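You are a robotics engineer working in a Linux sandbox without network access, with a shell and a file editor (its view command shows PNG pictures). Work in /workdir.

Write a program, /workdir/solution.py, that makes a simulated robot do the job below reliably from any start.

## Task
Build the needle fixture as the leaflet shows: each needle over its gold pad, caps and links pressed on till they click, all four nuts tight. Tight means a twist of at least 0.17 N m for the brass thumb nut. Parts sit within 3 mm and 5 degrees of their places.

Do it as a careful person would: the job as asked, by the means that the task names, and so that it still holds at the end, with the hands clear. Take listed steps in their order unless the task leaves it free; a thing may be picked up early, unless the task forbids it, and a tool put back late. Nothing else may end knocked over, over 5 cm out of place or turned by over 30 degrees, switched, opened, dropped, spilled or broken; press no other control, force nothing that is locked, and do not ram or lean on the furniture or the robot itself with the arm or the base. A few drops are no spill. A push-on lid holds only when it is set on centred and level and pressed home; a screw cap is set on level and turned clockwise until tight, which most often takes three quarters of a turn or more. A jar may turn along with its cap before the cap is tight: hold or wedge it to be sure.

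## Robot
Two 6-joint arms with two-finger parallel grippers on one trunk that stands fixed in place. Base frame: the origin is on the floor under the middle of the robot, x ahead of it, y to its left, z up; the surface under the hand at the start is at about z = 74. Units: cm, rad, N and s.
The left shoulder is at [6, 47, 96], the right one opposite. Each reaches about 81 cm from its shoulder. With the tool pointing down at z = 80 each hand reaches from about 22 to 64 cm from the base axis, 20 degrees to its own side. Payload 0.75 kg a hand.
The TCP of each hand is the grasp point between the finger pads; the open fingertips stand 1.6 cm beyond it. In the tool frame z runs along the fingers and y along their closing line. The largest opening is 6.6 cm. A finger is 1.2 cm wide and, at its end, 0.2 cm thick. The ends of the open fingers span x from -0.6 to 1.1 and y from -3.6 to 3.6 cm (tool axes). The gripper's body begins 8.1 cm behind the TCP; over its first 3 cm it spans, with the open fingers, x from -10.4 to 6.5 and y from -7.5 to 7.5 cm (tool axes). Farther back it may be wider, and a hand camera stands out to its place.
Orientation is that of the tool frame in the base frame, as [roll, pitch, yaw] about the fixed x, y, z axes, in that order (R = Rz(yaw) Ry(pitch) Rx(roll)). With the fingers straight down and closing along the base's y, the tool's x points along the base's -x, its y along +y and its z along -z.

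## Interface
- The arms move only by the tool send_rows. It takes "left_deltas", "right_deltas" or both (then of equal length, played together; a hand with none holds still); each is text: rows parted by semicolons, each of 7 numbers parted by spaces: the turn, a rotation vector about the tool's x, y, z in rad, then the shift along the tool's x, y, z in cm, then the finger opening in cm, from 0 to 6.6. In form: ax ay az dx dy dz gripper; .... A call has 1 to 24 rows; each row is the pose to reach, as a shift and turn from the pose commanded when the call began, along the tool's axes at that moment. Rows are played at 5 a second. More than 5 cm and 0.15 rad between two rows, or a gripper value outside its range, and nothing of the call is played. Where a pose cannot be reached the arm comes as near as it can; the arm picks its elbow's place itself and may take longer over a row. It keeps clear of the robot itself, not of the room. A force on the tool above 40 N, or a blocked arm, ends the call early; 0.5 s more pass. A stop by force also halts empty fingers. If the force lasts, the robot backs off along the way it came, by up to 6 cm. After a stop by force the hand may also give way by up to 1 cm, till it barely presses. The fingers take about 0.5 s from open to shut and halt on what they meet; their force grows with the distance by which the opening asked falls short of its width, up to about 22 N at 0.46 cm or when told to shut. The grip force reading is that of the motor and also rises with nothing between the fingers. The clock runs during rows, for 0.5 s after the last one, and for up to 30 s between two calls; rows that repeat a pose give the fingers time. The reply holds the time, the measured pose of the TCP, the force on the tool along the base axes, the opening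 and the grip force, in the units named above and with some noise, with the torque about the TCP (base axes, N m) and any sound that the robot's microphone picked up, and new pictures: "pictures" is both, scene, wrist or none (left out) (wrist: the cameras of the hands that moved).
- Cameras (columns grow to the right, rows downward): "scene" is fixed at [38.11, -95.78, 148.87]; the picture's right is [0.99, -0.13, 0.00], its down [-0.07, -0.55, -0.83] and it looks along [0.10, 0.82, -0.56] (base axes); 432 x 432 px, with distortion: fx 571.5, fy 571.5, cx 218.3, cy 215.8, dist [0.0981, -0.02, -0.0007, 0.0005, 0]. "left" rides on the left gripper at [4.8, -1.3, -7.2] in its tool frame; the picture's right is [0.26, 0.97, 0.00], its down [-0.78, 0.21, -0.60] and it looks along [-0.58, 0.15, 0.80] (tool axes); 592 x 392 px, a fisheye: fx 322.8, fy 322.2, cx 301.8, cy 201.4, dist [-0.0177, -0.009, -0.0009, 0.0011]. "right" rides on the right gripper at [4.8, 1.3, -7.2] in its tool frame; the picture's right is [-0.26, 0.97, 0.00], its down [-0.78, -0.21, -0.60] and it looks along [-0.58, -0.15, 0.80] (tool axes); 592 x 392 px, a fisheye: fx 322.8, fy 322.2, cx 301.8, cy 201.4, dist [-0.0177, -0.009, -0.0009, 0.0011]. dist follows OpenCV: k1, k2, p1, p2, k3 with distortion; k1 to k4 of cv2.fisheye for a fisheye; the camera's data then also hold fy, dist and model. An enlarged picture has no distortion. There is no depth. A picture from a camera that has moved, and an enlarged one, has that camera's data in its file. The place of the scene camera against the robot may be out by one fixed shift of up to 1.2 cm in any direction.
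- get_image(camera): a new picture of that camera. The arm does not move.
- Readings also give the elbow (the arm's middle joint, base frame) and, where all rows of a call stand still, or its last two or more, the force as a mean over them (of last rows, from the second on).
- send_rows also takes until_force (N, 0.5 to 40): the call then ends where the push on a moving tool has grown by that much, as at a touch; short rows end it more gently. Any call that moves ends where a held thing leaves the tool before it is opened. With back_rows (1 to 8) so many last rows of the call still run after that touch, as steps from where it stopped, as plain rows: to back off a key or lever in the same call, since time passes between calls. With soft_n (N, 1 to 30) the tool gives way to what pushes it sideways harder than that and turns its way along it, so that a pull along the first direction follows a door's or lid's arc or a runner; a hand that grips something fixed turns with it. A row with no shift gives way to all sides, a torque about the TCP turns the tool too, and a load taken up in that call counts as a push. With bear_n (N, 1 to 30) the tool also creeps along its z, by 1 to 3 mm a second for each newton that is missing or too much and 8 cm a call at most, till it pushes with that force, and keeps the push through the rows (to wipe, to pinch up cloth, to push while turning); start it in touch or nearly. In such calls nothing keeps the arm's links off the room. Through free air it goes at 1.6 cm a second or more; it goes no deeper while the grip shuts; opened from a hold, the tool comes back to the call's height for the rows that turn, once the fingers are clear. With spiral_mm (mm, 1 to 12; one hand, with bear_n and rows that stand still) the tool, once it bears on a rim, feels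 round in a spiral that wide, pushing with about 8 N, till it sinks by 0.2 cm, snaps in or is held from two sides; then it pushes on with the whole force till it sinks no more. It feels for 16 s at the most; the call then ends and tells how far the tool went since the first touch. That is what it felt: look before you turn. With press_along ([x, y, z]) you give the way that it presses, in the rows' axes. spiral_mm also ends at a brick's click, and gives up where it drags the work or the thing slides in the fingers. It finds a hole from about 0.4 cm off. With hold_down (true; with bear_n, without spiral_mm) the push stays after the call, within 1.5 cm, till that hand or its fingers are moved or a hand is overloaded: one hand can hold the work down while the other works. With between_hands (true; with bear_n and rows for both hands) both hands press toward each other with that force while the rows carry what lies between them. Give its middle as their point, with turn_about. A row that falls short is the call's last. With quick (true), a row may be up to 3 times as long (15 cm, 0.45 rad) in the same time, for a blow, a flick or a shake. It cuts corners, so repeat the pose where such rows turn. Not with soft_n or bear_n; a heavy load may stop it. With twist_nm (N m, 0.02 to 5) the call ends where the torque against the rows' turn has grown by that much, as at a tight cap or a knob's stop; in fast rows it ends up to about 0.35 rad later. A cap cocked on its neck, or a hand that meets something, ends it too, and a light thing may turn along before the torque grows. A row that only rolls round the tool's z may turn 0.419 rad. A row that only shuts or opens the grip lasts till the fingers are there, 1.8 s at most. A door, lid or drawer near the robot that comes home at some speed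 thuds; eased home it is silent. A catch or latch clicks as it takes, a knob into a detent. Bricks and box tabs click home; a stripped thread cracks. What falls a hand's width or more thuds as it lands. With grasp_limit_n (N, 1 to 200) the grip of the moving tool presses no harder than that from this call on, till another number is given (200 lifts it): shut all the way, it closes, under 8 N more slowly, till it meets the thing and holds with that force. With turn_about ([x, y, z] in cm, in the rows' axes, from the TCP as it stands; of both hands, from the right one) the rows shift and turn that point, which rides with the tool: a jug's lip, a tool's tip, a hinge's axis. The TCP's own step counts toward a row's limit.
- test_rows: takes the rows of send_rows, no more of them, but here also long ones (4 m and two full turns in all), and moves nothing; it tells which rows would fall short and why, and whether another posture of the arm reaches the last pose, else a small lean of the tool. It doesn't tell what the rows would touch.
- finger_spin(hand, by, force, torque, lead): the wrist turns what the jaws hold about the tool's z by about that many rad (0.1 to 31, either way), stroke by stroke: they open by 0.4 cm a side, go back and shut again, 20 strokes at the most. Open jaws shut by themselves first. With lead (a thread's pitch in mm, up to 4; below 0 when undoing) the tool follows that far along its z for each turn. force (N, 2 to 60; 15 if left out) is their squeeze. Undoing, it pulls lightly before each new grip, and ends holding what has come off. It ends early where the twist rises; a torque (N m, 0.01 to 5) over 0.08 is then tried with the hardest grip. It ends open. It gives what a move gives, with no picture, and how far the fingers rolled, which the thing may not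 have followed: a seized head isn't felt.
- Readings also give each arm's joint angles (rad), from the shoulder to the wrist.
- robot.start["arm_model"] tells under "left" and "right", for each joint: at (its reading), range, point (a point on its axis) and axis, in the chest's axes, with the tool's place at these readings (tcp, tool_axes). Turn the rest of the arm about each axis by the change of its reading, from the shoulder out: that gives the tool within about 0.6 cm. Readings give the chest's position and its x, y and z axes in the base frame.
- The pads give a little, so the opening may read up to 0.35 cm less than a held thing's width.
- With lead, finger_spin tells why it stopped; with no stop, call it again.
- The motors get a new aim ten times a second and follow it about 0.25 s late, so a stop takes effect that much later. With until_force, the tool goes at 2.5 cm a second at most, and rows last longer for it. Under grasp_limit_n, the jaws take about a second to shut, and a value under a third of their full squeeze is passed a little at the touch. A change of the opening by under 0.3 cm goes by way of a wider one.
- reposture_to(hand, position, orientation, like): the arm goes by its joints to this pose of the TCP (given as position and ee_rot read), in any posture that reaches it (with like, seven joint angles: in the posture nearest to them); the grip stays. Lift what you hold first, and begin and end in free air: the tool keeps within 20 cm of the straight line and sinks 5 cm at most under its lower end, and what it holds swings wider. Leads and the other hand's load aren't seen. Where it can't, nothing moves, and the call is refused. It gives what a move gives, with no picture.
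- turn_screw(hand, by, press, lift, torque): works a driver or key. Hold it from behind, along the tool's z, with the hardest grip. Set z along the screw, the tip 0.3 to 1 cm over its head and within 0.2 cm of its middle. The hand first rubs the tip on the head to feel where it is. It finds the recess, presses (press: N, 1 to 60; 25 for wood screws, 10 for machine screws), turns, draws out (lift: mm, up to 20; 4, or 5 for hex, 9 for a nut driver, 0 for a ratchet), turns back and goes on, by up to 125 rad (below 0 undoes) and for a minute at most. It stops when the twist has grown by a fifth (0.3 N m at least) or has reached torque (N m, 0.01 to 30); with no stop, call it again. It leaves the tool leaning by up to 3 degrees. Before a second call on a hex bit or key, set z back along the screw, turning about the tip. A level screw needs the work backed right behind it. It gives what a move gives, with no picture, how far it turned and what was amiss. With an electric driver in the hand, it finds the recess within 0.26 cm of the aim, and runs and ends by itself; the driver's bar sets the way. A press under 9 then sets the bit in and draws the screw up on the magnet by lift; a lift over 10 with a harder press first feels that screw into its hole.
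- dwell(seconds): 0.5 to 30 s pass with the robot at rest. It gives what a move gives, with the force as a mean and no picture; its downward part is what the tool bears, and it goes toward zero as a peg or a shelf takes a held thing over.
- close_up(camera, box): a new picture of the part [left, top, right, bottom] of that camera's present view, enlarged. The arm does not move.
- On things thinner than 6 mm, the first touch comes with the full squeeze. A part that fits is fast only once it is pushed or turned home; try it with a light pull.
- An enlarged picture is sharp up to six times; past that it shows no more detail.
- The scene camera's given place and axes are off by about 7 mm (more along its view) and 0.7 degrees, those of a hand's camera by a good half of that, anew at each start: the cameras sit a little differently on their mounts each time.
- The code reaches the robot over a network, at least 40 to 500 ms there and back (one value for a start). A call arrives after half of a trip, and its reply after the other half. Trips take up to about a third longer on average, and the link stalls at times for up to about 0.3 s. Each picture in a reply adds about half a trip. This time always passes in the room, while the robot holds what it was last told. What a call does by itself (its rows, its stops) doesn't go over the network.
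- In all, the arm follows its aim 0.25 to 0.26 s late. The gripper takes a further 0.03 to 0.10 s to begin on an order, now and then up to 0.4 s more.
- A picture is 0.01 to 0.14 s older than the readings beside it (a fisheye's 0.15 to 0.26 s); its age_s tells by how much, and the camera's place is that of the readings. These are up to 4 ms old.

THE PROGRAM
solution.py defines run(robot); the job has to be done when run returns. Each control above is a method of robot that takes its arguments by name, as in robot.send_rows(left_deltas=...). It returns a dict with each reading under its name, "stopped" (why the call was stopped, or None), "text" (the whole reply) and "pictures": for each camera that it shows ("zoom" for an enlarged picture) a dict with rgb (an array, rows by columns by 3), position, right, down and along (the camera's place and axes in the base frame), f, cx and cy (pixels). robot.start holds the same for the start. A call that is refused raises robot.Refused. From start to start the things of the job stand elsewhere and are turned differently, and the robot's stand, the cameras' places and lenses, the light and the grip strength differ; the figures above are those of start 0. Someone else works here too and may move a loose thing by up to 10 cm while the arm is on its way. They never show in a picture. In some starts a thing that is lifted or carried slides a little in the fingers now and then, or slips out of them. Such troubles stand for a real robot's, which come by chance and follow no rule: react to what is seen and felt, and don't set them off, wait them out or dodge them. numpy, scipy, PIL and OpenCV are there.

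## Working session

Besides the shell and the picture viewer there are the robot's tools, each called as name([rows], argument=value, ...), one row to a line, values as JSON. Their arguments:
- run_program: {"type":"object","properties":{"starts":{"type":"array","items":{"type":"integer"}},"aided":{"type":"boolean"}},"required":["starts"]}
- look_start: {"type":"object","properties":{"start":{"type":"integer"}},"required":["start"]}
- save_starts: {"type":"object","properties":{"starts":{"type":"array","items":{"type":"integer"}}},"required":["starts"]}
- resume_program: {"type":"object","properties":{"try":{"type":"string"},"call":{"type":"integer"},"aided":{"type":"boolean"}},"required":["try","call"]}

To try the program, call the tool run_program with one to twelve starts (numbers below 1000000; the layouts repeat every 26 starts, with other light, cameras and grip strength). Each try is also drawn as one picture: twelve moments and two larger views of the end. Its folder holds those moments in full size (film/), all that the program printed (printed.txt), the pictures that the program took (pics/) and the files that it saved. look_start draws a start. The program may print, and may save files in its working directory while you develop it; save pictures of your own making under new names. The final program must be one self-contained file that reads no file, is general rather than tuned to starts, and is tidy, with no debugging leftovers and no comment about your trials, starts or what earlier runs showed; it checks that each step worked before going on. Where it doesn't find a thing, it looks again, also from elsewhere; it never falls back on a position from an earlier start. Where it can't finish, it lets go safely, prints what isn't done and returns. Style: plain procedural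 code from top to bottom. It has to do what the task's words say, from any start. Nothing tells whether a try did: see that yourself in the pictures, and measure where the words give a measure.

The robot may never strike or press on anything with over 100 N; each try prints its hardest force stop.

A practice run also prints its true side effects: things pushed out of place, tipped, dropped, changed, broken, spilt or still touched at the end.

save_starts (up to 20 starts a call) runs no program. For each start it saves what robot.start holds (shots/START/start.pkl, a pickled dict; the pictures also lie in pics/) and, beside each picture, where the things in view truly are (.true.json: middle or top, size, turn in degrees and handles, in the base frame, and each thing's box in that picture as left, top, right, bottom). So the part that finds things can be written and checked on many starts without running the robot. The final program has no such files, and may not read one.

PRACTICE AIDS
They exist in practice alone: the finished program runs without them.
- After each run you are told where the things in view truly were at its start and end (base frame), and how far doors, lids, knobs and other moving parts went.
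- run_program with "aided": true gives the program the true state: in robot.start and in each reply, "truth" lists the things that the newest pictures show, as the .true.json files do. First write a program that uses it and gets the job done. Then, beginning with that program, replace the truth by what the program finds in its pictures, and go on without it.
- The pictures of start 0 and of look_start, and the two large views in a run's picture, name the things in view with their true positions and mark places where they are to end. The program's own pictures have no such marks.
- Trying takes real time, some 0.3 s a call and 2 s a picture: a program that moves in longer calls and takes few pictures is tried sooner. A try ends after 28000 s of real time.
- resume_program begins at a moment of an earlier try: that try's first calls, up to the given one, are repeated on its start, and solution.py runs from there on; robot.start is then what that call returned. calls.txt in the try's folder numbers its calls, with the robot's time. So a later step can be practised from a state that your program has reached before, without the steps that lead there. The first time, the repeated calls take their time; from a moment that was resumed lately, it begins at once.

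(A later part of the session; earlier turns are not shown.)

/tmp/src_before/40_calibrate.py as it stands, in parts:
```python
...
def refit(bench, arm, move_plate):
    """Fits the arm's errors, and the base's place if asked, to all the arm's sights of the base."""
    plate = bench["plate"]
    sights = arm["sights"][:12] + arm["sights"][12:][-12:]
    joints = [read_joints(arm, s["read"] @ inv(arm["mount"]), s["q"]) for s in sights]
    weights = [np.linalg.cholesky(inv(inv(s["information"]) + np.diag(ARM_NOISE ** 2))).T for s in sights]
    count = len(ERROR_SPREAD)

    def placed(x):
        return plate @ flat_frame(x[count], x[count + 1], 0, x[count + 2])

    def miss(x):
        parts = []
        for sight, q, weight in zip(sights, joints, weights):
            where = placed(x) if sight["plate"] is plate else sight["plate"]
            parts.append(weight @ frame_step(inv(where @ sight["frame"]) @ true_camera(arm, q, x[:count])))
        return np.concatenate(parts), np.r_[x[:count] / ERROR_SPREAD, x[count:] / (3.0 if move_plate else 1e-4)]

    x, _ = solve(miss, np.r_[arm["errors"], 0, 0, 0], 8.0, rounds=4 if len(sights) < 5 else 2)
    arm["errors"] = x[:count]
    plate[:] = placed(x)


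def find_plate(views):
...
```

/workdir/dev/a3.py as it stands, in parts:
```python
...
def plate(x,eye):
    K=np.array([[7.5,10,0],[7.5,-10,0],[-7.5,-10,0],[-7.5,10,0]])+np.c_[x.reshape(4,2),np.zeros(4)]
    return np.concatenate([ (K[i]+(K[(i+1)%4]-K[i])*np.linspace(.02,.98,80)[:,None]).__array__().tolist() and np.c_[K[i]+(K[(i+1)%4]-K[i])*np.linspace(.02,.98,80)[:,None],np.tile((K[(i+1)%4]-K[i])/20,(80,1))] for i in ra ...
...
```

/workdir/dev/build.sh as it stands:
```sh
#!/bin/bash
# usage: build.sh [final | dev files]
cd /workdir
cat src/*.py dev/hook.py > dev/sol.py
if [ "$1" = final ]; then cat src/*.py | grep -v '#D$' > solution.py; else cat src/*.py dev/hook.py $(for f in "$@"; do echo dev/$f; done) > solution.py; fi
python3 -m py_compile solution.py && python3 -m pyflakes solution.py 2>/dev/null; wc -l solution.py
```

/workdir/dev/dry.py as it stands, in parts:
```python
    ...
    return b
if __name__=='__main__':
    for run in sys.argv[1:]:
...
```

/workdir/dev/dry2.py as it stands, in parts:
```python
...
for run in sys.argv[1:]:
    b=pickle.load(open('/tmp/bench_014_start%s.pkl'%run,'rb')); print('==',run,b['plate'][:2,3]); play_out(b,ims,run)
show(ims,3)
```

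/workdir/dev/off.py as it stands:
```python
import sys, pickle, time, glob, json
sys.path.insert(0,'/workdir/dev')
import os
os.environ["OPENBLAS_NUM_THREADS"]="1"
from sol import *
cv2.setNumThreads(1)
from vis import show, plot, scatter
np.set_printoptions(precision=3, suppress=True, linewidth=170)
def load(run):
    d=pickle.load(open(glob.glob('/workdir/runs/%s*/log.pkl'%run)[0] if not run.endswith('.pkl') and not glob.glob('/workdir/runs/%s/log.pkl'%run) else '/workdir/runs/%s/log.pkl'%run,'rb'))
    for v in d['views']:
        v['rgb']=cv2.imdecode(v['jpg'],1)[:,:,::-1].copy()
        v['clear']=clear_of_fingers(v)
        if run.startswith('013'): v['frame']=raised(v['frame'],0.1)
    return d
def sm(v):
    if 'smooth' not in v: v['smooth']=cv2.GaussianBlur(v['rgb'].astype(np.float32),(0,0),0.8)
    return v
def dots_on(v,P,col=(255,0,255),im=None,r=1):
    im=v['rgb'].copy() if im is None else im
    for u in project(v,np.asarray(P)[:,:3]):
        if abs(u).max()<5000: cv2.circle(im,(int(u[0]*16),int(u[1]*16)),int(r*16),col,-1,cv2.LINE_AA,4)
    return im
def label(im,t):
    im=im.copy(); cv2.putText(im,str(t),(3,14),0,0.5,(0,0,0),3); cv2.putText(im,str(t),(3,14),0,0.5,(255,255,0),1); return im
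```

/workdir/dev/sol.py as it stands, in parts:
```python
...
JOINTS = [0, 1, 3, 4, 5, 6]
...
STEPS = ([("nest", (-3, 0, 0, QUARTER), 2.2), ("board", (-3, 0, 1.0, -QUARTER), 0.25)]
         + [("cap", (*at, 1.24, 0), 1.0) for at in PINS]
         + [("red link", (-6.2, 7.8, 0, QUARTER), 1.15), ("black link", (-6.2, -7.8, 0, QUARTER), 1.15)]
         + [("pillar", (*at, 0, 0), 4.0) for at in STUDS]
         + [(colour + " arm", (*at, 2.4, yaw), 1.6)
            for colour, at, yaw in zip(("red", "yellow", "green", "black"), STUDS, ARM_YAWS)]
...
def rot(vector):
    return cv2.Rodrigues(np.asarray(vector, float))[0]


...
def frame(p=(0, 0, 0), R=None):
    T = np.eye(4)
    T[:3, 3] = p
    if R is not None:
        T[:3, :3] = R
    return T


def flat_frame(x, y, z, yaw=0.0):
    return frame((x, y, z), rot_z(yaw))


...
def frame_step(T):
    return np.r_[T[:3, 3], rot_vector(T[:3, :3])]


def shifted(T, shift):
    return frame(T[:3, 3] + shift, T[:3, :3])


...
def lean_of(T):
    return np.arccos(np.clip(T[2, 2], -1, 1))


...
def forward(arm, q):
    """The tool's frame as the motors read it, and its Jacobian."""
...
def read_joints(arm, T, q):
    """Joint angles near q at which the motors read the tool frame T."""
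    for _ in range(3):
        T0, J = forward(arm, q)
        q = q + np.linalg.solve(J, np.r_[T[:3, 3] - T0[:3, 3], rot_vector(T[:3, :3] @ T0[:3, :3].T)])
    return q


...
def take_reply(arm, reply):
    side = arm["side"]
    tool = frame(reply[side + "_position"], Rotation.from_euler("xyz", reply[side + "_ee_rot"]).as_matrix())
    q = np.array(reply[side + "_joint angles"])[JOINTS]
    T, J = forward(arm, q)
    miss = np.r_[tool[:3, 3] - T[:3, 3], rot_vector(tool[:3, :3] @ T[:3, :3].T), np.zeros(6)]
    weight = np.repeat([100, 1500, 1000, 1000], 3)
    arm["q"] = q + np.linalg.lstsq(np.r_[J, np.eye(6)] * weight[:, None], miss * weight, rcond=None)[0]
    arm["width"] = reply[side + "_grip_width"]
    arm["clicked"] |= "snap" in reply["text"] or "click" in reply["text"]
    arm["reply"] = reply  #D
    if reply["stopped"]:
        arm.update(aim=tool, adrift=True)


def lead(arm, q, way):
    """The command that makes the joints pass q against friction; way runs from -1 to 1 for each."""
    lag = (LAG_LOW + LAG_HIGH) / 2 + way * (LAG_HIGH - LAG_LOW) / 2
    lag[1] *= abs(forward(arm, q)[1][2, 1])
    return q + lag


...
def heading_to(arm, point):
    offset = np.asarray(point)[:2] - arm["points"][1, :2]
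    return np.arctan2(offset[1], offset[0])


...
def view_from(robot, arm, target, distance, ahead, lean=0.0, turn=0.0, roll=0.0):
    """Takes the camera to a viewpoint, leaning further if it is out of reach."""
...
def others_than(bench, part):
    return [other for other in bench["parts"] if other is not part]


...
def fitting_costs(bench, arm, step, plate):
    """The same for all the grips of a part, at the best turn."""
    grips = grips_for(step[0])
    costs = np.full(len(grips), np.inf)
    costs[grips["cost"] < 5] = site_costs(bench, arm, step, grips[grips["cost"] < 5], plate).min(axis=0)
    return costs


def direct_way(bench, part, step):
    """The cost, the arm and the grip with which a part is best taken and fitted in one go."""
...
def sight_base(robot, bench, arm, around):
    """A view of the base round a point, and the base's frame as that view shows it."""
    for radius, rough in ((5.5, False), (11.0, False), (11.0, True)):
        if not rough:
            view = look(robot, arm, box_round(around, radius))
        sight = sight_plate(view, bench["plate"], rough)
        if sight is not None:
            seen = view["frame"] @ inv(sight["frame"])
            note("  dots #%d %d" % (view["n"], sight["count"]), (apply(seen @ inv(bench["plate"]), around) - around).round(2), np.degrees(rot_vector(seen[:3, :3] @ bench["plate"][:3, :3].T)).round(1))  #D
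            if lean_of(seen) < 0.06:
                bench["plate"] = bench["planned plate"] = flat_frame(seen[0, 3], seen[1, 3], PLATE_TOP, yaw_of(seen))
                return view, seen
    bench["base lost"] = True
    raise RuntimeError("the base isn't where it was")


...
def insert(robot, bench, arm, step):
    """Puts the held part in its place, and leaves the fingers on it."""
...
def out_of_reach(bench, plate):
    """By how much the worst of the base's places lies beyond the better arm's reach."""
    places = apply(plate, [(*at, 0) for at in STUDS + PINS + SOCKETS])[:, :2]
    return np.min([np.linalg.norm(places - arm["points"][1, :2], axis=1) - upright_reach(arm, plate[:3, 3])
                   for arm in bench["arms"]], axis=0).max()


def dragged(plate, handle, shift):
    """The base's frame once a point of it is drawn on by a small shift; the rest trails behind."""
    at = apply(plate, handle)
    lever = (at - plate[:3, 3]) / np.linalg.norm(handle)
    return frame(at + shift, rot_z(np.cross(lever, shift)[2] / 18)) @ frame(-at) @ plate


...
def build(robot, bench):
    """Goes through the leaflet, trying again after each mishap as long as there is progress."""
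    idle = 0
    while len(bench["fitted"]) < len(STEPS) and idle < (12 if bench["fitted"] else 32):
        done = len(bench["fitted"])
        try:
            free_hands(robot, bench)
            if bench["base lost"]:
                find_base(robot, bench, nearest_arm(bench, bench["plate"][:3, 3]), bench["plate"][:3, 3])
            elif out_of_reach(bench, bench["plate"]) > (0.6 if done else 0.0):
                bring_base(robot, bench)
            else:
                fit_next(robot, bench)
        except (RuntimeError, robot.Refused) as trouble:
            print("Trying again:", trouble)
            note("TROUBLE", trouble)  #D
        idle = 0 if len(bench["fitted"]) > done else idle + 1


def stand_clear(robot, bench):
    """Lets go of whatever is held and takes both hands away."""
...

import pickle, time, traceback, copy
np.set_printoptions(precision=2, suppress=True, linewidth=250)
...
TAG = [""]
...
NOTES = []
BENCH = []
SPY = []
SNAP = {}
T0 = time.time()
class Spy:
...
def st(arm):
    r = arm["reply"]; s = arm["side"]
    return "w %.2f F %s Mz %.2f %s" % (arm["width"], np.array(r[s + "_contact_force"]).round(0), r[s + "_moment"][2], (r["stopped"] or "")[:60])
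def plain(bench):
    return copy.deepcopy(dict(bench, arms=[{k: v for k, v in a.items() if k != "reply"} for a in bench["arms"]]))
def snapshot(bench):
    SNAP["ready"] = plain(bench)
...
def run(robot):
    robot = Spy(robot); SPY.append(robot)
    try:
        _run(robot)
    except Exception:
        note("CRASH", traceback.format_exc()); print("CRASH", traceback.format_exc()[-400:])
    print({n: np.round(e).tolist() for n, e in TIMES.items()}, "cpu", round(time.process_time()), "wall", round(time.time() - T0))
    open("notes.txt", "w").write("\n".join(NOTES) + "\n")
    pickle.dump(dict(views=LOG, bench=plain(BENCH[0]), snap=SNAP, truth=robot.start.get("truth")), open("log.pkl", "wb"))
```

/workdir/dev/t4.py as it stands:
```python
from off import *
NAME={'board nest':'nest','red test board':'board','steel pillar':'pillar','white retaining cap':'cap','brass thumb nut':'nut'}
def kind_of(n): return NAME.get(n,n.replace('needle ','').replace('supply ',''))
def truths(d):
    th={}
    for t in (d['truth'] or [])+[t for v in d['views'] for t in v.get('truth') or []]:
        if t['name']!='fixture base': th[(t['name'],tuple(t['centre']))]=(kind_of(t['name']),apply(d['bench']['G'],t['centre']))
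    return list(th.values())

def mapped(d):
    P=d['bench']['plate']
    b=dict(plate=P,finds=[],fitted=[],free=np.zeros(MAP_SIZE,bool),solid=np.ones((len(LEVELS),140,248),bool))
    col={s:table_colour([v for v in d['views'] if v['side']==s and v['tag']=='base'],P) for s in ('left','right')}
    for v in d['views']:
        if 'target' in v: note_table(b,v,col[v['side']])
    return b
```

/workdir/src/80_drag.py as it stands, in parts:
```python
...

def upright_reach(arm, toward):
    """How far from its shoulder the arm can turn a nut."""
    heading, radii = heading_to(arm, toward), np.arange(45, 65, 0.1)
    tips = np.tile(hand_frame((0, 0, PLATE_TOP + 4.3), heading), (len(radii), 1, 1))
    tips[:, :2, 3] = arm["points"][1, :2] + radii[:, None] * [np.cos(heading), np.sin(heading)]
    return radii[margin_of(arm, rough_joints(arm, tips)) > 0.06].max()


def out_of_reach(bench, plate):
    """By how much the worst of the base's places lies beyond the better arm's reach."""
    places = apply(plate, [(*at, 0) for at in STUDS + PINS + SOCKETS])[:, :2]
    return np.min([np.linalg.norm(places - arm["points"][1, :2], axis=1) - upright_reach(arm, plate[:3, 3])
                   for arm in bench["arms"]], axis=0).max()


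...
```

```bash
cd /workdir; python3 - <<'E'
import re
p='src/80_drag.py'; s=open(p).read()
s=s.replace('''def upright_reach(arm, toward):
    """How far from its shoulder the arm can turn a nut."""
    heading, radii = heading_to(arm, toward), np.arange(45, 65, 0.1)
''','''def upright_reach(arm, toward):
    """How far from its shoulder the arm can turn a nut."""
    heading, radii = heading_to(arm, toward), np.arange(45, 65, 0.1)
''')
s=s.replace('''    return np.min([np.linalg.norm(places - arm["points"][1, :2], axis=1) - upright_reach(arm, plate[:3, 3])
                   for arm in bench["arms"]], axis=0).max()''','''    return np.min([np.linalg.norm(places - arm["points"][1, :2], axis=1) - arm["reach"] for arm in bench["arms"]], axis=0).max()''')
open(p,'w').write(s)
p='src/40_calibrate.py'; s=open(p).read()
s=s.replace('''    arm["errors"] = x[:count]
    plate[:] = placed(x)
''','''    arm["errors"] = x[:count]
    plate[:] = placed(x)
    arm["reach"] = upright_reach(arm, plate[:3, 3])
''')
open(p,'w').write(s)
E
sed -i "s/    b=pickle.load(open('\/tmp\/bench_014_start%s.pkl'%run,'rb'));/    b=pickle.load(open('\/tmp\/bench_014_start%s.pkl'%run,'rb')); [a.update(reach=upright_reach(a,b['plate'][:3,3])) for a in b['arms']];/" dev/dry2.py; dev/build.sh; cd dev; (python3 dry2.py 2 13 > /tmp/o1 2>&1 &  python3 dry2.py 17 7 8 > /tmp/o2 2>&1; wait); grep -v "^drag plan.*\['" /tmp/o1 | cut -c1-130; grep -v "^drag plan.*\['" /tmp/o2 | grep -v ^FIT| cut -c1-130
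```

```text
2235 solution.py
== 2 [60.179 -6.27 ]
  NO WAY nest
  relay board right cost 64.7 grip 5.5 lean 43 [ 39. -17.  75.] -> [38. -7. 76.] 1.3s
  relay nut right cost 1.3 grip 0.0 lean 1 [ 47. -22.  75.] -> [ 56. -32.  74.] 2.3s
  relay nut right cost 1.8 grip 0.0 lean 1 [ 58. -24.  75.] -> [ 44. -33.  74.] 1.9s
  relay pillar right cost 1.4 grip 0.0 lean 1 [ 48. -32.  75.] -> [ 52. -34.  74.] 2.6s
  relay pillar right cost 1.4 grip 0.0 lean 1 [ 46. -18.  75.] -> [ 37. -31.  74.] 2.4s
drag plan 5.8 right 21 [ 45.5 -19.2] -14 [] 1.3s
lacking nest
direct board inf
  relay board left cost 9.9 grip 5.5 lean 47 [37. -6. 76.] -> [50. -2. 74.] 1.4s
FIT board right 1.0 lean 17 0.2s
FIT cap right 0.6 lean 9 1.0s
direct cap inf
  relay cap left cost 1.4 grip 0.0 lean 17 [49. 20. 74.] -> [38. -5. 74.] 1.5s
FIT cap right 0.4 lean 0 0.4s
FIT red link right 0.9 lean 1 0.3s
lacking black link
FIT pillar right 0.8 lean 0 1.6s
FIT pillar right 2.6 lean 0 1.3s
direct pillar inf
  relay pillar right cost 8.6 grip 5.0 lean 34 [ 71. -22.  75.] -> [ 61. -25.  74.] 1.9s
FIT pillar right 0.9 lean 9 0.9s
direct pillar inf
  relay pillar right cost 10.5 grip 5.0 lean 42 [ 73. -29.  75.] -> [ 56. -24.  74.] 1.8s
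FIT pillar right 0.7 lean 0 0.4s
direct red arm inf
  relay red arm left cost 2.1 grip 0.0 lean 8 [45.  1. 74.] -> [38.  1. 74.] 1.6s
FIT red arm right 0.7 lean 9 0.3s
direct yellow arm inf
  relay yellow arm left cost 1.6 grip 0.0 lean 10 [52. 12. 76.] -> [38.  0. 74.] 1.1s
FIT yellow arm right 1.1 lean 17 0.2s
direct green arm inf
  relay green arm left cost 8.0 grip 5.6 lean 8 [38. 20. 74.] -> [43. -4. 74.] 1.2s
FIT green arm right 1.0 lean 1 0.2s
direct black arm inf
  relay black arm left cost 6.1 grip 0.0 lean 36 [60. 10. 75.] -> [41. -4. 74.] 1.1s
FIT black arm right 0.8 lean 9 0.3s
FIT nut right 0.5 lean 0 1.1s
FIT nut right 0.5 lean 0 0.8s
FIT nut right 0.6 lean 0 0.6s
direct nut inf
  relay nut right cost 6.7 grip 5.0 lean 24 [ 65. -22.  75.] -> [ 57. -31.  74.] 1.7s
FIT nut right 0.5 lean 0 0.3s
== 13 [55.511  7.506]
  relay yellow arm left cost 2.7 grip 0.0 lean 8 [41. 18. 75.] -> [32.  5. 74.] 1.3s
  relay nest left cost 6.4 grip 0.0 lean 1 [42. 13. 75.] -> [40. 17. 74.] 1.8s
  relay board left cost 4.9 grip 0.0 lean 8 [35. -2. 75.] -> [36. 34. 74.] 1.3s
  relay black link right cost 1.1 grip 0.0 lean 17 [43.  1. 75.] -> [ 53. -19.  74.] 2.3s
  relay cap right cost 2.4 grip 0.0 lean 1 [ 33. -18.  75.] -> [ 40. -25.  74.] 3.7s
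  relay nut right cost 2.3 grip 0.0 lean 1 [ 43. -12.  75.] -> [ 31. -23.  74.] 2.2s
  relay nut right cost 2.6 grip 0.0 lean 0 [ 49. -12.  75.] -> [ 32. -28.  74.] 1.9s
  relay nut right cost 4.3 grip 0.0 lean 1 [33. -8. 75.] -> [ 46. -31.  74.] 2.1s
  relay pillar right cost 4.8 grip 0.0 lean 1 [42. -3. 75.] -> [ 46. -25.  74.] 3.9s
  relay pillar right cost 5.1 grip 0.0 lean 16 [53. -8. 75.] -> [ 39. -30.  74.] 2.8s
  relay pillar right cost 5.5 grip 0.0 lean 25 [ 57. -10.  75.] -> [ 34. -31.  74.] 2.0s
drag plan 13.0 right 26 [ 38.2 -10.3] -10 [] 1.6s
FIT nest left 4.7 lean 9 0.2s
FIT board left 2.3 lean 17 0.2s
FIT cap right 0.4 lean 0 1.0s
FIT cap right 2.4 lean 17 0.4s
FIT red link left 0.6 lean 1 0.2s
FIT black link right 0.6 lean 0 0.2s
FIT pillar right 2.8 lean 9 1.7s
FIT pillar right 1.6 lean 9 1.4s
FIT pillar right 3.9 lean 9 0.9s
FIT pillar right 2.2 lean 17 0.5s
FIT red arm left 8.2 lean 25 0.3s
FIT yellow arm right 0.8 lean 9 0.3s
direct green arm inf
  relay green arm left cost 1.9 grip 0.0 lean 4 [58. 27. 76.] -> [35.  5. 74.] 1.4s
FIT green arm right 0.8 lean 9 0.2s
direct black arm inf
  relay black arm left cost 9.2 grip 6.1 lean 28 [72. 35. 75.] -> [33.  5. 74.] 1.3s
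FIT black arm right 0.9 lean 9 0.3s
FIT nut right 0.5 lean 0 1.2s
FIT nut right 0.7 lean 0 0.9s
FIT nut right 1.2 lean 0 0.6s
FIT nut right 1.4 lean 0 0.3s
== 17 [ 50.773 -16.967]
  relay yellow arm right cost 1.7 grip 0.0 lean 3 [ 38. -11.  75.] -> [ 43. -36.  74.] 2.9s
  relay black link right cost 0.3 grip 0.0 lean 1 [ 39. -29.  75.] -> [ 29. -32.  74.] 2.4s
  relay pillar right cost 2.9 grip 0.0 lean 1 [ 55. -30.  75.] -> [ 56. -35.  74.] 3.0s
drag plan 3.5 right 6 [ 47.3 -20.2] -6 [] 1.2s
direct red link inf
  relay red link left cost 2.4 grip 0.0 lean 10 [44. 10. 76.] -> [36. -4. 74.] 1.6s
direct red arm inf
  relay red arm left cost 8.4 grip 5.6 lean 7 [55.  7. 74.] -> [36. -4. 74.] 1.3s
direct green arm inf
  relay green arm left cost 4.9 grip 0.8 lean 18 [56.  0. 76.] -> [35. -5. 74.] 2.4s
direct black arm inf
  relay black arm left cost 14.0 grip 6.1 lean 26 [49. -1. 75.] -> [ 33. -12.  74.] 2.9s
lacking nut
== 7 [56.106 -2.792]
  NO WAY nest
  relay board right cost 6.3 grip 0.5 lean 17 [ 40. -15.  75.] -> [ 65. -24.  74.] 1.0s
  relay nut right cost 1.3 grip 0.0 lean 2 [ 45. -25.  75.] -> [ 32. -28.  74.] 2.0s
  relay pillar right cost 2.9 grip 0.0 lean 1 [ 52. -25.  75.] -> [ 55. -27.  74.] 2.4s
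drag plan 14.1 right 19 [ 43.8 -15.7] -8 [] 1.6s
lacking nest
direct red arm inf
  relay red arm left cost 9.5 grip 6.1 lean 20 [66. 25. 74.] -> [39. -0. 74.] 1.3s
direct yellow arm inf
  relay yellow arm left cost 4.1 grip 0.0 lean 1 [49. 23. 74.] -> [37.  4. 74.] 1.2s
lacking green arm
lacking black arm
direct nut inf
  relay nut right cost 7.2 grip 5.0 lean 24 [ 66. -18.  75.] -> [ 56. -21.  74.] 1.6s
direct nut inf
  relay nut right cost 10.0 grip 5.0 lean 34 [ 71. -25.  75.] -> [ 55. -21.  74.] 1.7s
== 8 [56.446 -2.116]
  relay yellow arm left cost 62.5 grip 5.6 lean 7 [44.  8. 75.] -> [34. 27. 75.] 1.7s
  NO WAY nest
  relay board right cost 1.9 grip 0.0 lean 1 [ 42. -12.  75.] -> [ 35. -28.  74.] 1.5s
  relay cap left cost 0.8 grip 0.0 lean 8 [35. -3. 75.] -> [33. -2. 74.] 4.5s
  relay nut right cost 1.0 grip 0.0 lean 1 [ 35. -12.  75.] -> [ 54. -27.  74.] 2.4s
  relay nut right cost 2.4 grip 0.0 lean 1 [ 57. -18.  75.] -> [ 42. -29.  74.] 1.4s
  relay nut right cost 2.0 grip 0.0 lean 1 [ 43. -25.  75.] -> [32. -7. 74.] 1.5s
  relay pillar right cost 2.1 grip 0.0 lean 1 [ 48. -17.  75.] -> [ 32. -33.  74.] 2.1s
  relay pillar right cost 2.1 grip 0.0 lean 2 [ 53. -23.  75.] -> [ 41. -35.  74.] 2.1s
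drag plan 5.6 right 20 [ 42.1 -13.7] -16 [] 1.6s
lacking nest
direct black link inf
  relay black link left cost 1.9 grip 0.0 lean 9 [44. 25. 76.] -> [34.  2. 74.] 1.4s
direct red arm inf
  relay red arm left cost 8.8 grip 5.0 lean 35 [70. 26. 74.] -> [34.  3. 74.] 1.1s
direct yellow arm inf
  relay yellow arm left cost 10.6 grip 6.5 lean 45 [37. 26. 75.] -> [35.  3. 74.] 1.6s
direct green arm inf
  relay green arm left cost 5.0 grip 0.0 lean 14 [62. 14. 76.] -> [38.  2. 74.] 1.2s
lacking black arm
```

View /workdir/pics/m.png

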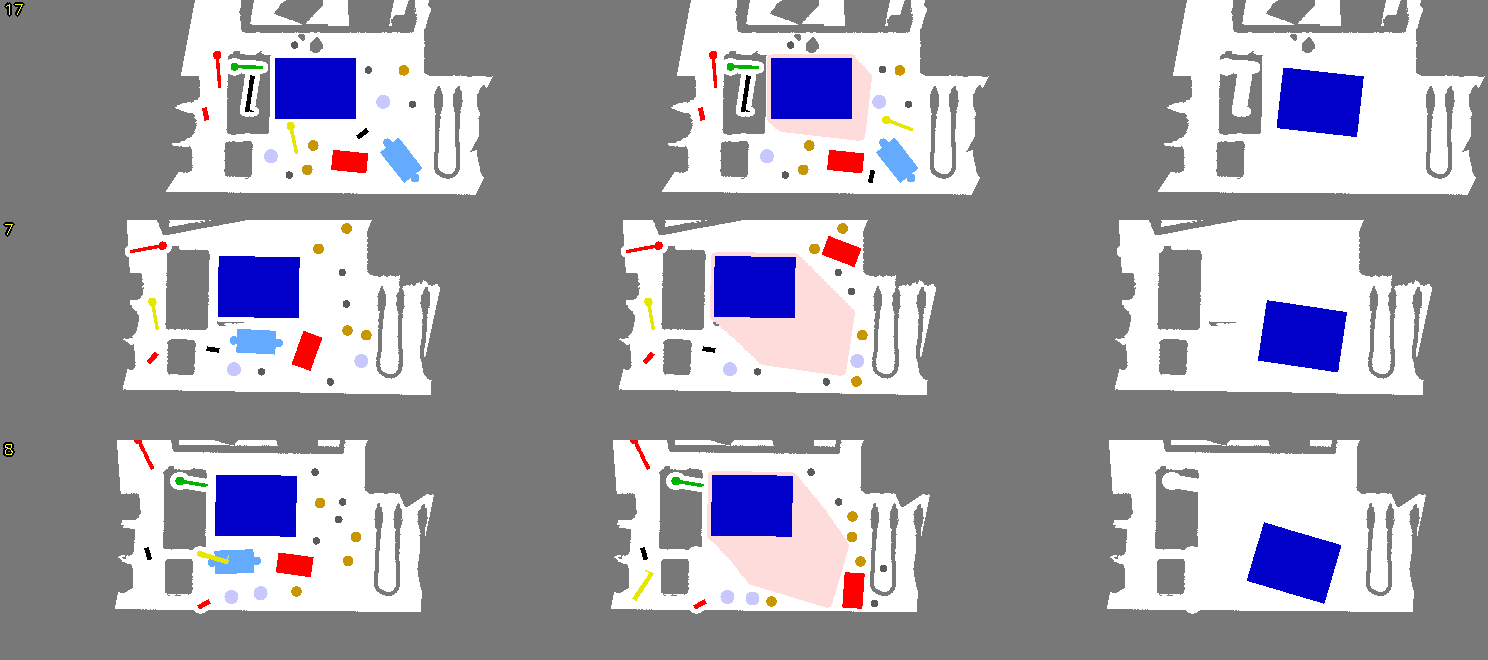

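```bash
cd /workdir/dev; cat > /tmp/a.py <<'E'
import sys; sys.path.insert(0,'/workdir/dev')
from t4 import *
for run in (5,2,13,17,7,8):
    b=pickle.load(open('/tmp/bench_014_start%s.pkl'%run,'rb')); P=b['plate'].copy()
    for sh in ([0,0],[-2,-2],[0,-6],[0,-10]):
        b['plate']=shifted(P,np.r_[sh,0]); b['fitted']=[]; out=[]
        parts=list(b['parts'])
        for step in STEPS[:2]:
            part=[p for p in b['parts'] if p['kind']==step[0]][0]
            b['parts']=[p for p in b['parts'] if 'arm' not in p['kind']]
            cost,arm,grip=direct_way(b,part,step)
            f=[fitting_costs(b,a,step,b['plate']).min() for a in b['arms']]
            out.append('%s %.1f %s lean %.0f | site %.1f %.1f'%(step[0],cost,arm['side'],np.degrees(np.pi-lean_of(grip['frame'])),*f))
            b['fitted'].append(dict(kind=step[0],goal=flat_frame(*step[1]))); b['parts']=others_than(b,part)
        b['parts']=parts
        print(run,P[:2,3].round(1),sh,out)
E
python3 /tmp/a.py
```

```text
5 [55.2 -2.2] [0, 0] ['nest 4.7 right lean 17 | site 3.9 5.1', 'board 1.8 right lean 17 | site 1.6 inf']
5 [55.2 -2.2] [-2, -2] ['nest 3.8 right lean 9 | site 3.1 5.0', 'board 0.8 right lean 9 | site 0.7 inf']
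5 [55.2 -2.2] [0, -6] ['nest 3.5 right lean 9 | site 2.9 inf', 'board 0.4 right lean 9 | site 0.3 inf']
5 [55.2 -2.2] [0, -10] ['nest 3.5 right lean 9 | site 2.7 inf', 'board 0.1 right lean 0 | site 0.1 inf']
2 [60.2 -6.3] [0, 0] ['nest 6.0 right lean 26 | site 4.9 inf', 'board 2.9 right lean 26 | site 1.8 inf']
2 [60.2 -6.3] [-2, -2] ['nest 4.4 right lean 9 | site 3.7 inf', 'board 1.3 right lean 17 | site 0.8 inf']
2 [60.2 -6.3] [0, -6] ['nest 4.2 right lean 9 | site 3.6 inf', 'board 1.1 right lean 9 | site 0.7 inf']
2 [60.2 -6.3] [0, -10] ['nest 3.4 right lean 9 | site 3.0 inf', 'board 0.4 right lean 9 | site 0.2 inf']
13 [55.5  7.5] [0, 0] ['nest 3.8 left lean 9 | site inf 3.2', 'board 0.8 left lean 9 | site inf 0.6']
13 [55.5  7.5] [-2, -2] ['nest 4.3 left lean 9 | site inf 3.1', 'board 0.7 left lean 9 | site inf 0.6']
13 [55.5  7.5] [0, -6] ['nest 5.7 left lean 26 | site 5.0 4.4', 'board 2.5 left lean 26 | site inf 2.0']
13 [55.5  7.5] [0, -10] ['nest inf right lean 43 | site 3.9 inf', 'board 1.8 right lean 17 | site 1.6 inf']
17 [ 50.8 -17. ] [0, 0] ['nest 2.9 right lean 17 | site 1.3 inf', 'board 0.1 right lean 0 | site 0.1 inf']
17 [ 50.8 -17. ] [-2, -2] ['nest 2.9 right lean 17 | site 1.3 inf', 'board 0.1 right lean 0 | site 0.1 inf']
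17 [ 50.8 -17. ] [0, -6] ['nest 2.9 right lean 17 | site 1.3 inf', 'board 0.1 right lean 0 | site 0.1 inf']
17 [ 50.8 -17. ] [0, -10] ['nest 2.9 right lean 17 | site 1.3 inf', 'board 0.1 right lean 0 | site 0.0 inf']
7 [56.1 -2.8] [0, 0] ['nest 5.4 right lean 26 | site 4.3 inf', 'board 2.0 right lean 17 | site 1.7 inf']
7 [56.1 -2.8] [-2, -2] ['nest 5.2 right lean 9 | site 3.3 inf', 'board 0.9 right lean 9 | site 0.7 inf']
7 [56.1 -2.8] [0, -6] ['nest 3.5 right lean 9 | site 3.0 inf', 'board 0.5 right lean 9 | site 0.4 inf']
7 [56.1 -2.8] [0, -10] ['nest 2.9 right lean 9 | site 2.7 inf', 'board 0.2 right lean 0 | site 0.2 inf']
8 [56.4 -2.1] [0, 0] ['nest 5.2 right lean 17 | site 4.4 inf', 'board 2.6 right lean 26 | site 2.0 inf']
8 [56.4 -2.1] [-2, -2] ['nest 4.8 right lean 17 | site 3.4 inf', 'board 1.1 right lean 17 | site 0.9 inf']
8 [56.4 -2.1] [0, -6] ['nest 4.1 right lean 17 | site 3.2 inf', 'board 0.8 right lean 9 | site 0.6 inf']
8 [56.4 -2.1] [0, -10] ['nest 3.9 right lean 9 | site 2.9 inf', 'board 0.3 right lean 9 | site 0.2 inf']
```

```bash
cd /workdir; python3 - <<'E'
p='src/90_run.py'; s=open(p).read()
s=s.replace('''            elif out_of_reach(bench, bench["plate"]) > (0.6 if done else 0.0):
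''','''            elif out_of_reach(bench, bench["plate"]) > (0.6 if done > 2 else 0.0) and not fits_from_afar(bench):
''')
s=s.replace('''        done = len(bench["fitted"])
        try:''','''        done = len(bench["fitted"])
        checkpoint(bench)  #D
        try:''')
s=s.replace("idle < (12 if bench[\"fitted\"] else 32)","idle < (12 if len(bench[\"fitted\"]) > 2 else 32)")
open(p,'w').write(s)
p='src/80_drag.py'; s=open(p).read()
s=s.replace('''def dragged(plate''','''def fits_from_afar(bench):
    """Whether the next part is one of the two wide ones, and a leaning hand can lay it on the base as that stands."""
    step = STEPS[len(bench["fitted"])]
    return step[0] in ("nest", "board") and any(fitting_costs(bench, arm, step, bench["plate"]).min() < 7 for arm in bench["arms"])


def dragged(plate''')
open(p,'w').write(s)
p='dev/hook.py'; s=open(p).read()
s=s.replace('''def snapshot(bench):''','''import zlib
def checkpoint(bench):
    if SPY: SNAP[SPY[0].calls] = zlib.compress(pickle.dumps(plain(bench)), 3)
def snapshot(bench):''')
s=s.replace('''"wall", round(time.time() - T0))''','''"wall", round(time.time() - T0), "MB", resource.getrusage(0).ru_maxrss // 1024)''').replace("import pickle, time,","import resource, pickle, time,")
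open(p,'w').write(s)
E
dev/build.sh
cat > dev/mock.py <<'E'
from t4 import *
import sol
class Refused(Exception): pass
class Mock:
    Refused=Refused
    def __init__(s,b):
        s.b=b; s.arms={a['side']:a for a in b['arms']}; s.q={k:a['q'].copy() for k,a in s.arms.items()}
        s.aim={k:forward(a,a['q'])[0] for k,a in s.arms.items()}; s.w={k:6.6 for k in s.q}; s.stop={k:0 for k in s.q}; s.t=0; s.strokes=0; s.start=s.reply(); s.low=99
    def reply(s,stopped=None):
        r=dict(stopped=stopped,text='heard snap' ,pictures={})
        for k,a in s.arms.items():
            T=forward(a,s.q[k])[0]
            r.update({k+'_position':T[:3,3],k+'_ee_rot':Rotation.from_matrix(T[:3,:3]).as_euler('xyz'),k+'_joint angles':np.insert(s.q[k],2,0),k+'_grip_width':s.w[k],k+'_contact_force':[0,0,0],k+'_moment':[0,0,0]})
        return r
    def go(s,k,T):
        a=s.arms[k]; q=read_joints(a,T,s.q[k]); q=read_joints(a,T,q)
        c=np.clip(q,a['range'][:,0],a['range'][:,1])
        if abs(c-q).max()>0.01: print('      RANGE',k,(q-c).round(2),TAG[0])
        s.q[k]=c
    def send_rows(s,pictures=None,twist_nm=None,**k):
        (name,text),=k.items(); k=name.split('_')[0]
        rows=np.array([[float(x) for x in r.split()] for r in text.split(';')]); assert 1<=len(rows)<=24,len(rows)
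        prev=np.eye(4); s.t+=0.2*len(rows)+0.8
        for r in rows:
            T=frame(r[3:6],rot(r[:3])); d=frame_step(inv(prev)@T); prev=T
            roll=abs(d[3:5]).max()<1e-3 and abs(d[:3]).max()<1e-3
            if np.linalg.norm(d[:3])>5 or np.linalg.norm(d[3:])>(0.419 if roll else 0.15) or not 0<=r[6]<=6.6: print('      REFUSED',d,r[6],TAG[0]); raise Refused('row')
        for r in rows:
            T=s.aim[k]@frame(r[3:6],rot(r[:3])); s.go(k,T); s.w[k]=max(r[6],s.stop[k])
        s.aim[k]=T
        if twist_nm:
            s.strokes+=1
            if s.strokes%8 in (7,0): return s.reply('torque')
        return s.reply()
    def reposture_to(s,hand,position,orientation,like):
        s.q[hand]=np.array(like)[JOINTS]; s.aim[hand]=frame(position,Rotation.from_euler('xyz',orientation).as_matrix()); s.go(hand,s.aim[hand]); s.t+=2
        return s.reply()
    def pic(s,k):
        a=s.arms[k]; T=forward(a,s.q[k])[0]@a['mount']; s.t+=2.2
        return dict(a['lens'],rgb=np.zeros((392,592,3),np.uint8),position=T[:3,3],right=T[:3,0],down=T[:3,1],along=T[:3,2])
    def get_image(s,camera): return dict(s.reply(),pictures={camera:s.pic(camera)})
    def close_up(s,camera,box):
        assert 0<=box[0]<box[2]<=592 and 0<=box[1]<box[3]<=392,box
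        return dict(s.reply(),pictures={'zoom':s.pic(camera)})
def mock_run(b):
    for a in b['arms']: a.update(reach=upright_reach(a,b['plate'][:3,3]),grip=6.6,width=6.6); a['aim']=forward(a,a['q'])[0]; a.setdefault('table',np.zeros(3))
    b['base lost']=False
    m=Mock(b); robot=Spy(m); SPY[:]=[robot]; BENCH[:]=[b]; NOTES.clear()
    sol.sight_plate=lambda view,plate,rough=False: dict(frame=inv(plate)@view['frame'],count=50)
    sol.make_out=lambda views,kind,guesses,*a,**k: guesses[0]
    sol.merit_of=lambda *a:0.8
    sol.hunt=lambda cuts,shape,pose,*a,**k: pose
    sol.fit=lambda cuts,shape,pose,*a,**k: pose
    sol.rate=lambda *a: np.array([0.8,0.8])
    sol.cuts_around=lambda *a: []
    sol.examine=lambda bench,views,kind,guess,rolls: dict(kind=kind,pose=guess,merit=0.8)
    def locate(robot,bench,arm,guess): return view_from(robot,arm,guess,36,0.55)
    sol.locate_base=locate
    sol.calibrate=lambda *a:[1]*3
    def search(robot,bench,kind): print('   search',kind); bench['fitted'].append(dict(kind=kind,goal=flat_frame(*STEPS[len(bench['fitted'])][1]))); return True
    sol.search=search
    def close(robot,arm,tip,grip): m.stop[arm['side']]=grip['width']-0.1; return CLOSE(robot,arm,tip,grip)
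    sol.close_on=close
    def lg(robot,arm,opening): LET(robot,arm,opening); m.stop[arm['side']]=0
    sol.let_go=lg
    build(robot,b); stand_clear(robot,b)
    print('fitted',len(b['fitted']),'sim time %.0f'%m.t,'calls',robot.calls)
CLOSE,LET=close_on,let_go
if __name__=='__main__':
    for run in sys.argv[1:]:
        print('==',run); t=time.time()
        mock_run(pickle.load(open('/tmp/bench_014_start%s.pkl'%run,'rb')))
        open('/tmp/notes_%s.txt'%run,'w').write('\n'.join(NOTES)); print('cpu %.0f'%(time.time()-t))
E
cd dev; python3 mock.py 5 2>&1 | tail -30
```

```text
2245 solution.py
Trying again: the fingers didn't get hold of the pillar
Trying again: the fingers didn't get hold of the pillar
Trying again: the fingers didn't get hold of the pillar
Trying again: the fingers didn't get hold of the pillar
Trying again: the fingers didn't get hold of the pillar
Trying again: the fingers didn't get hold of the pillar
Trying again: the fingers didn't get hold of the base
Trying again: the fingers didn't get hold of the base
Trying again: the fingers didn't get hold of the base
Trying again: the fingers didn't get hold of the base
Trying again: the fingers didn't get hold of the base
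Trying again: the fingers didn't get hold of the base
Trying again: the fingers didn't get hold of the base
Trying again: the fingers didn't get hold of the base
Trying again: the fingers didn't get hold of the base
Trying again: the fingers didn't get hold of the base
Trying again: the fingers didn't get hold of the base
Trying again: the fingers didn't get hold of the base
Trying again: the fingers didn't get hold of the base
Trying again: the fingers didn't get hold of the base
Trying again: the fingers didn't get hold of the base
Trying again: the fingers didn't get hold of the base
Trying again: the fingers didn't get hold of the base
Trying again: the fingers didn't get hold of the base
Trying again: the fingers didn't get hold of the base
Trying again: the fingers didn't get hold of the base
Trying again: the fingers didn't get hold of the base
Trying again: the fingers didn't get hold of the base
fitted 2 sim time 446 calls 205
cpu 93
```

```bash
cd /workdir; head -70 /tmp/notes_5.txt | cut -c1-170
```

```text
   0    0 direct nest 4.7
   0    0 take nest right [37.1  5.3 74.7] lean 17 w 5.66 cost 0.6
   1    0     heard snap
   2    0     heard snap
   2    0   seen #0 0.80 [0. 0. 0.] [0. 0. 0.]
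   3    1     heard snap
   4    1     heard snap
   5    1     heard snap
   5    1   at grip [-0.51 -0.08  0.94]
   6    1     heard snap
   6    1 TROUBLE the fingers didn't get hold of the nest
   6    1 direct nest 4.8
   6    1 take nest right [37.1  5.3 74.7] lean 17 w 5.66 cost 0.6
   7    1     heard snap
   8    2     heard snap
   9    2     heard snap
   9    2   seen #1 0.80 [0. 0. 0.] [0. 0. 0.]
  10    2     heard snap
  11    2     heard snap
  12    2     heard snap
  12    2   at grip [0.54 0.11 0.96]
  13    2     heard snap
  13    2 TROUBLE the fingers didn't get hold of the nest
  13    2 direct board 1.8
  13    2 take board right [37.9 -8.2 74.8] lean 17 w 1.47 cost 0.0
  14    3     heard snap
  15    3     heard snap
  16    3     heard snap
  16    3   seen #2 0.80 [0. 0. 0.] [0. 0. 0.]
  17    3     heard snap
  18    3     heard snap
  19    3     heard snap
  19    3   at grip [-0.37 -0.08  0.67]
  20    3     heard snap
  20    3 TROUBLE the fingers didn't get hold of the board
  20    3 direct board 2.4
  20    3 take board right [37.9 -8.2 74.8] lean 17 w 2.18 cost 0.5
  21    4     heard snap
  22    4     heard snap
  23    4     heard snap
  24    4     heard snap
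  24    4   seen #3 0.80 [0. 0. 0.] [0. 0. 0.]
  25    4     heard snap
  26    4     heard snap
  27    4     heard snap
  27    4   at grip [-0.32  0.14  0.67]
  28    4     heard snap
  28    4 TROUBLE the fingers didn't get hold of the board
  28    6 drag plan 10.4 right 19 [ 42.  -13.9] -14 ['cap', 'cap', 'pillar', 'pillar', 'pillar']
  28    8 relay cost 0.5
  28    8 take cap right [ 52.5 -19.1  74.7] lean 1 w 1.57 cost 0.0
  29    9     heard snap
  30    9     heard snap
  30    9   seen #4 0.80 [0. 0. 0.] [0. 0. 0.]
  31    9     heard snap
  32    9     heard snap
  33    9     heard snap
  33    9   at grip [-0.14  0.25  0.86]
  34    9     heard snap
  34    9 TROUBLE the fingers didn't get hold of the cap
  34   10 drag plan 10.4 right 19 [ 42.  -13.9] -14 ['cap', 'cap', 'pillar', 'pillar', 'pillar']
  34   13 relay cost 0.5
  34   13 take cap right [ 52.5 -19.1  74.7] lean 1 w 1.57 cost 0.0
  35   13     heard snap
  36   13     heard snap
  37   13     heard snap
  37   13   seen #5 0.80 [0. 0. 0.] [0. 0. 0.]
  38   13     heard snap
  39   13     heard snap
  40   13     heard snap
```

```bash
cd /workdir/dev; python3 - <<'E'
s=open('mock.py').read()
s=s.replace("q=read_joints(a,T,q)\n","q=read_joints(a,T,q); q=2*q-lead(a,q,0)\n")
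s=s.replace("text='heard snap' ","text='a snap' ")
open('mock.py','w').write(s)
E
python3 mock.py 5 2>&1 | tail -30;  head -120 /tmp/notes_5.txt | cut -c1-150
```

```text
Trying again: the nest can't be fitted as it is held
Trying again: the nest can't be fitted as it is held
Trying again: the nest can't be fitted as it is held
Trying again: the nest can't be fitted as it is held
Trying again: the nest can't be fitted as it is held
Trying again: the nest can't be fitted as it is held
Trying again: the nest can't be fitted as it is held
Trying again: the nest can't be fitted as it is held
Trying again: the nest can't be fitted as it is held
Trying again: the nest can't be fitted as it is held
Trying again: the nest can't be fitted as it is held
Trying again: the nest can't be fitted as it is held
Trying again: the nest can't be fitted as it is held
Trying again: the nest can't be fitted as it is held
Trying again: the nest can't be fitted as it is held
Trying again: the nest can't be fitted as it is held
Trying again: the nest can't be fitted as it is held
Trying again: the nest can't be fitted as it is held
Trying again: the nest can't be fitted as it is held
Trying again: the nest can't be fitted as it is held
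Trying again: the nest can't be fitted as it is held
Trying again: the nest can't be fitted as it is held
Trying again: the nest can't be fitted as it is held
Trying again: the nest can't be fitted as it is held
Trying again: the nest can't be fitted as it is held
Trying again: the nest can't be fitted as it is held
Trying again: the nest can't be fitted as it is held
Trying again: the nest can't be fitted as it is held
fitted 0 sim time 881 calls 401
cpu 65
   0    0 direct nest 4.7
   0    0 take nest right [37.1  5.3 74.7] lean 17 w 5.66 cost 0.6
   2    0   seen #0 0.80 [0. 0. 0.] [0. 0. 0.]
   5    1   at grip [ 0.14  0.05 -0.39]
   6    1   shut 5.56 of 5.66
   7    1 TROUBLE the nest can't be fitted as it is held
   7    2 put nest [38.5  1.8 74. ] lean 0 cost 5.0
  11    2   in hand #1 0.80 0.80 w 5.56 [0. 0. 0. 0. 0. 0.] [0.  0.  0.3 0.  0.  0. ]
  12    2   down [0.01 0.06 0.44]
  14    3 direct nest 4.8
  14    3 take nest right [38.5  1.7 74.6] lean 17 w 5.66 cost 0.6
  16    3   seen #2 0.80 [0. 0. 0.] [0. 0. 0.]
  19    3   at grip [ 0.1  -0.05 -0.38]
  20    3   shut 5.56 of 5.66
  21    3 TROUBLE the nest can't be fitted as it is held
  21    4 put nest [39.2  4.  74. ] lean 0 cost 5.0
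  23    4   in hand #3 0.80 0.80 w 5.56 [0. 0. 0. 0. 0. 0.] [0.  0.  0.3 0.  0.  0. ]
  24    4   down [0.02 0.07 0.47]
  26    5 direct nest 4.8
  26    5 take nest right [39.2  3.9 74.6] lean 17 w 5.66 cost 0.6
  28    5   seen #4 0.80 [0. 0. 0.] [0. 0. 0.]
  31    5   at grip [ 0.13 -0.06 -0.4 ]
  32    5   shut 5.56 of 5.66
  33    5 TROUBLE the nest can't be fitted as it is held
  33    6 put nest [39.   4.2 74. ] lean 0 cost 5.0
  35    6   in hand #5 0.80 0.80 w 5.56 [0. 0. 0. 0. 0. 0.] [0.  0.  0.3 0.  0.  0. ]
  36    6   down [0.01 0.06 0.46]
  38    6 direct nest 4.8
  38    6 take nest right [39.   4.2 74.6] lean 17 w 5.66 cost 0.6
  40    7   seen #6 0.80 [0. 0. 0.] [0. 0. 0.]
  43    7   at grip [ 0.15 -0.04 -0.38]
  44    7   shut 5.56 of 5.66
  45    7 TROUBLE the nest can't be fitted as it is held
  45    8 put nest [38.8  4.5 74. ] lean 0 cost 5.0
  49    8   in hand #7 0.80 0.80 w 5.56 [0. 0. 0. 0. 0. 0.] [0.  0.  0.3 0.  0.  0. ]
  50    8   down [0.06 0.04 0.47]
  52    9 direct nest 4.8
  52    9 take nest right [38.7  4.5 74.6] lean 17 w 5.66 cost 0.6
  54    9   seen #8 0.80 [0. 0. 0.] [0. 0. 0.]
  57    9   at grip [ 0.14  0.05 -0.4 ]
  58    9   shut 5.56 of 5.66
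  59    9 TROUBLE the nest can't be fitted as it is held
  59   10 put nest [39.   4.2 74. ] lean 0 cost 5.0
  61   10   in hand #9 0.80 0.80 w 5.56 [0. 0. 0. 0. 0. 0.] [0.  0.  0.3 0.  0.  0. ]
  62   10   down [0.05 0.04 0.47]
  64   11 direct nest 4.8
  64   11 take nest right [38.9  4.2 74.6] lean 17 w 5.66 cost 0.6
  66   11   seen #10 0.80 [0. 0. 0.] [0. 0. 0.]
  69   11   at grip [ 0.13  0.05 -0.41]
  70   11   shut 5.56 of 5.66
  71   11 TROUBLE the nest can't be fitted as it is held
  71   12 put nest [39.   3.2 74. ] lean 0 cost 5.0
  74   12   in hand #11 0.80 0.80 w 5.56 [0. 0. 0. 0. 0. 0.] [0.  0.  0.3 0.  0.  0. ]
  75   12   down [0.01 0.07 0.46]
  77   13 direct nest 4.8
  77   13 take nest right [39.   3.2 74.6] lean 17 w 5.66 cost 0.6
  79   13   seen #12 0.80 [0. 0. 0.] [0. 0. 0.]
  82   13   at grip [ 0.11 -0.06 -0.4 ]
  83   13   shut 5.56 of 5.66
  84   13 TROUBLE the nest can't be fitted as it is held
  84   14 put nest [38.8  3.  74. ] lean 0 cost 5.0
  86   14   in hand #13 0.80 0.80 w 5.56 [0. 0. 0. 0. 0. 0.] [0.  0.  0.3 0.  0.  0. ]
  87   14   down [0.01 0.07 0.45]
  89   15 direct nest 4.8
  89   15 take nest right [38.7  2.9 74.6] lean 17 w 5.66 cost 0.6
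  91   15   seen #14 0.80 [0. 0. 0.] [0. 0. 0.]
  94   15   at grip [ 0.09 -0.05 -0.39]
  95   15   shut 5.56 of 5.66
  96   15 TROUBLE the nest can't be fitted as it is held
  96   16 put nest [39.8  4.2 74. ] lean 0 cost 5.0
  99   16   in hand #15 0.80 0.80 w 5.56 [0. 0. 0. 0. 0. 0.] [0.  0.  0.3 0.  0.  0. ]
 100   16   down [0.06 0.04 0.46]
 102   17 direct nest 4.8
 102   17 take nest right [39.7  4.2 74.6] lean 17 w 5.66 cost 0.6
 104   17   seen #16 0.80 [0. 0. 0.] [0. 0. 0.]
 107   17   at grip [ 0.15  0.05 -0.39]
 108   17   shut 5.56 of 5.66
 109   17 TROUBLE the nest can't be fitted as it is held
 109   18 put nest [40.2  4.5 74. ] lean 0 cost 5.0
 111   18   in hand #17 0.80 0.80 w 5.56 [0. 0. 0. 0. 0. 0.] [0.  0.  0.3 0.  0.  0. ]
 112   18   down [0.06 0.05 0.48]
 114   19 direct nest 4.8
 114   19 take nest right [40.2  4.5 74.6] lean 17 w 5.66 cost 0.6
 116   19   seen #18 0.80 [0. 0. 0.] [0. 0. 0.]
 119   19   at grip [ 0.15  0.05 -0.41]
 120   19   shut 5.56 of 5.66
 121   19 TROUBLE the nest can't be fitted as it is held
 121   20 put nest [39.2  5.  74. ] lean 0 cost 5.0
 123   20   in hand #19 0.80 0.80 w 5.56 [0. 0. 0. 0. 0. 0.] [0.  0.  0.3 0.  0.  0. ]
 124   20   down [0.06 0.04 0.47]
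 126   21 direct nest 4.8
 126   21 take nest right [39.2  5.  74.6] lean 17 w 5.66 cost 0.6
 128   21   seen #20 0.80 [0. 0. 0.] [0. 0. 0.]
 131   21   at grip [ 0.14  0.06 -0.4 ]
 132   21   shut 5.56 of 5.66
 133   21 TROUBLE the nest can't be fitted as it is held
 133   22 put nest [39.5  4.8 74. ] lean 0 cost 5.0
 135   22   in hand #21 0.80 0.80 w 5.56 [0. 0. 0. 0. 0. 0.] [0.  0.  0.3 0.  0.  0. ]
 136   22   down [0.06 0.04 0.48]
 138   22 direct nest 4.8
 138   22 take nest right [39.4  4.7 74.6] lean 17 w 5.66 cost 0.6
 140   22   seen #22 0.80 [0. 0. 0.] [0. 0. 0.]
 143   23   at grip [ 0.14  0.06 -0.41]
 144   23   shut 5.56 of 5.66
 145   23 TROUBLE the nest can't be fitted as it is held
 145   24 put nest [40.   4.2 74. ] lean 0 cost 5.0
 147   24   in hand #23 0.80 0.80 w 5.56 [0. 0. 0. 0. 0. 0.] [0.  0.  0.3 0.  0.  0. ]
 148   24   down [0.05 0.04 0.48]
 150   24 direct nest 4.8
 150   24 take nest right [40.   4.2 74.6] lean 17 w 5.66 cost 0.6
 152   24   seen #24 0.80 [0. 0. 0.] [0. 0. 0.]
 155   25   at grip [ 0.13  0.06 -0.41]
 156   25   shut 5.56 of 5.66
 157   25 TROUBLE the nest can't be fitted as it is held
 157   26 put nest [39.8  3.8 74. ] lean 0 cost 5.0
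 161   26   in hand #25 0.80 0.80 w 5.56 [0. 0. 0. 0. 0. 0.] [0.  0.  0.3 0.  0.  0. ]
 162   26   down [0.01 0.06 0.45]
 164   27 direct nest 4.8
 164   27 take nest right [39.7  3.7 74.6] lean 17 w 5.66 cost 0.6
 166   27   seen #26 0.80 [0. 0. 0.] [0. 0. 0.]
```

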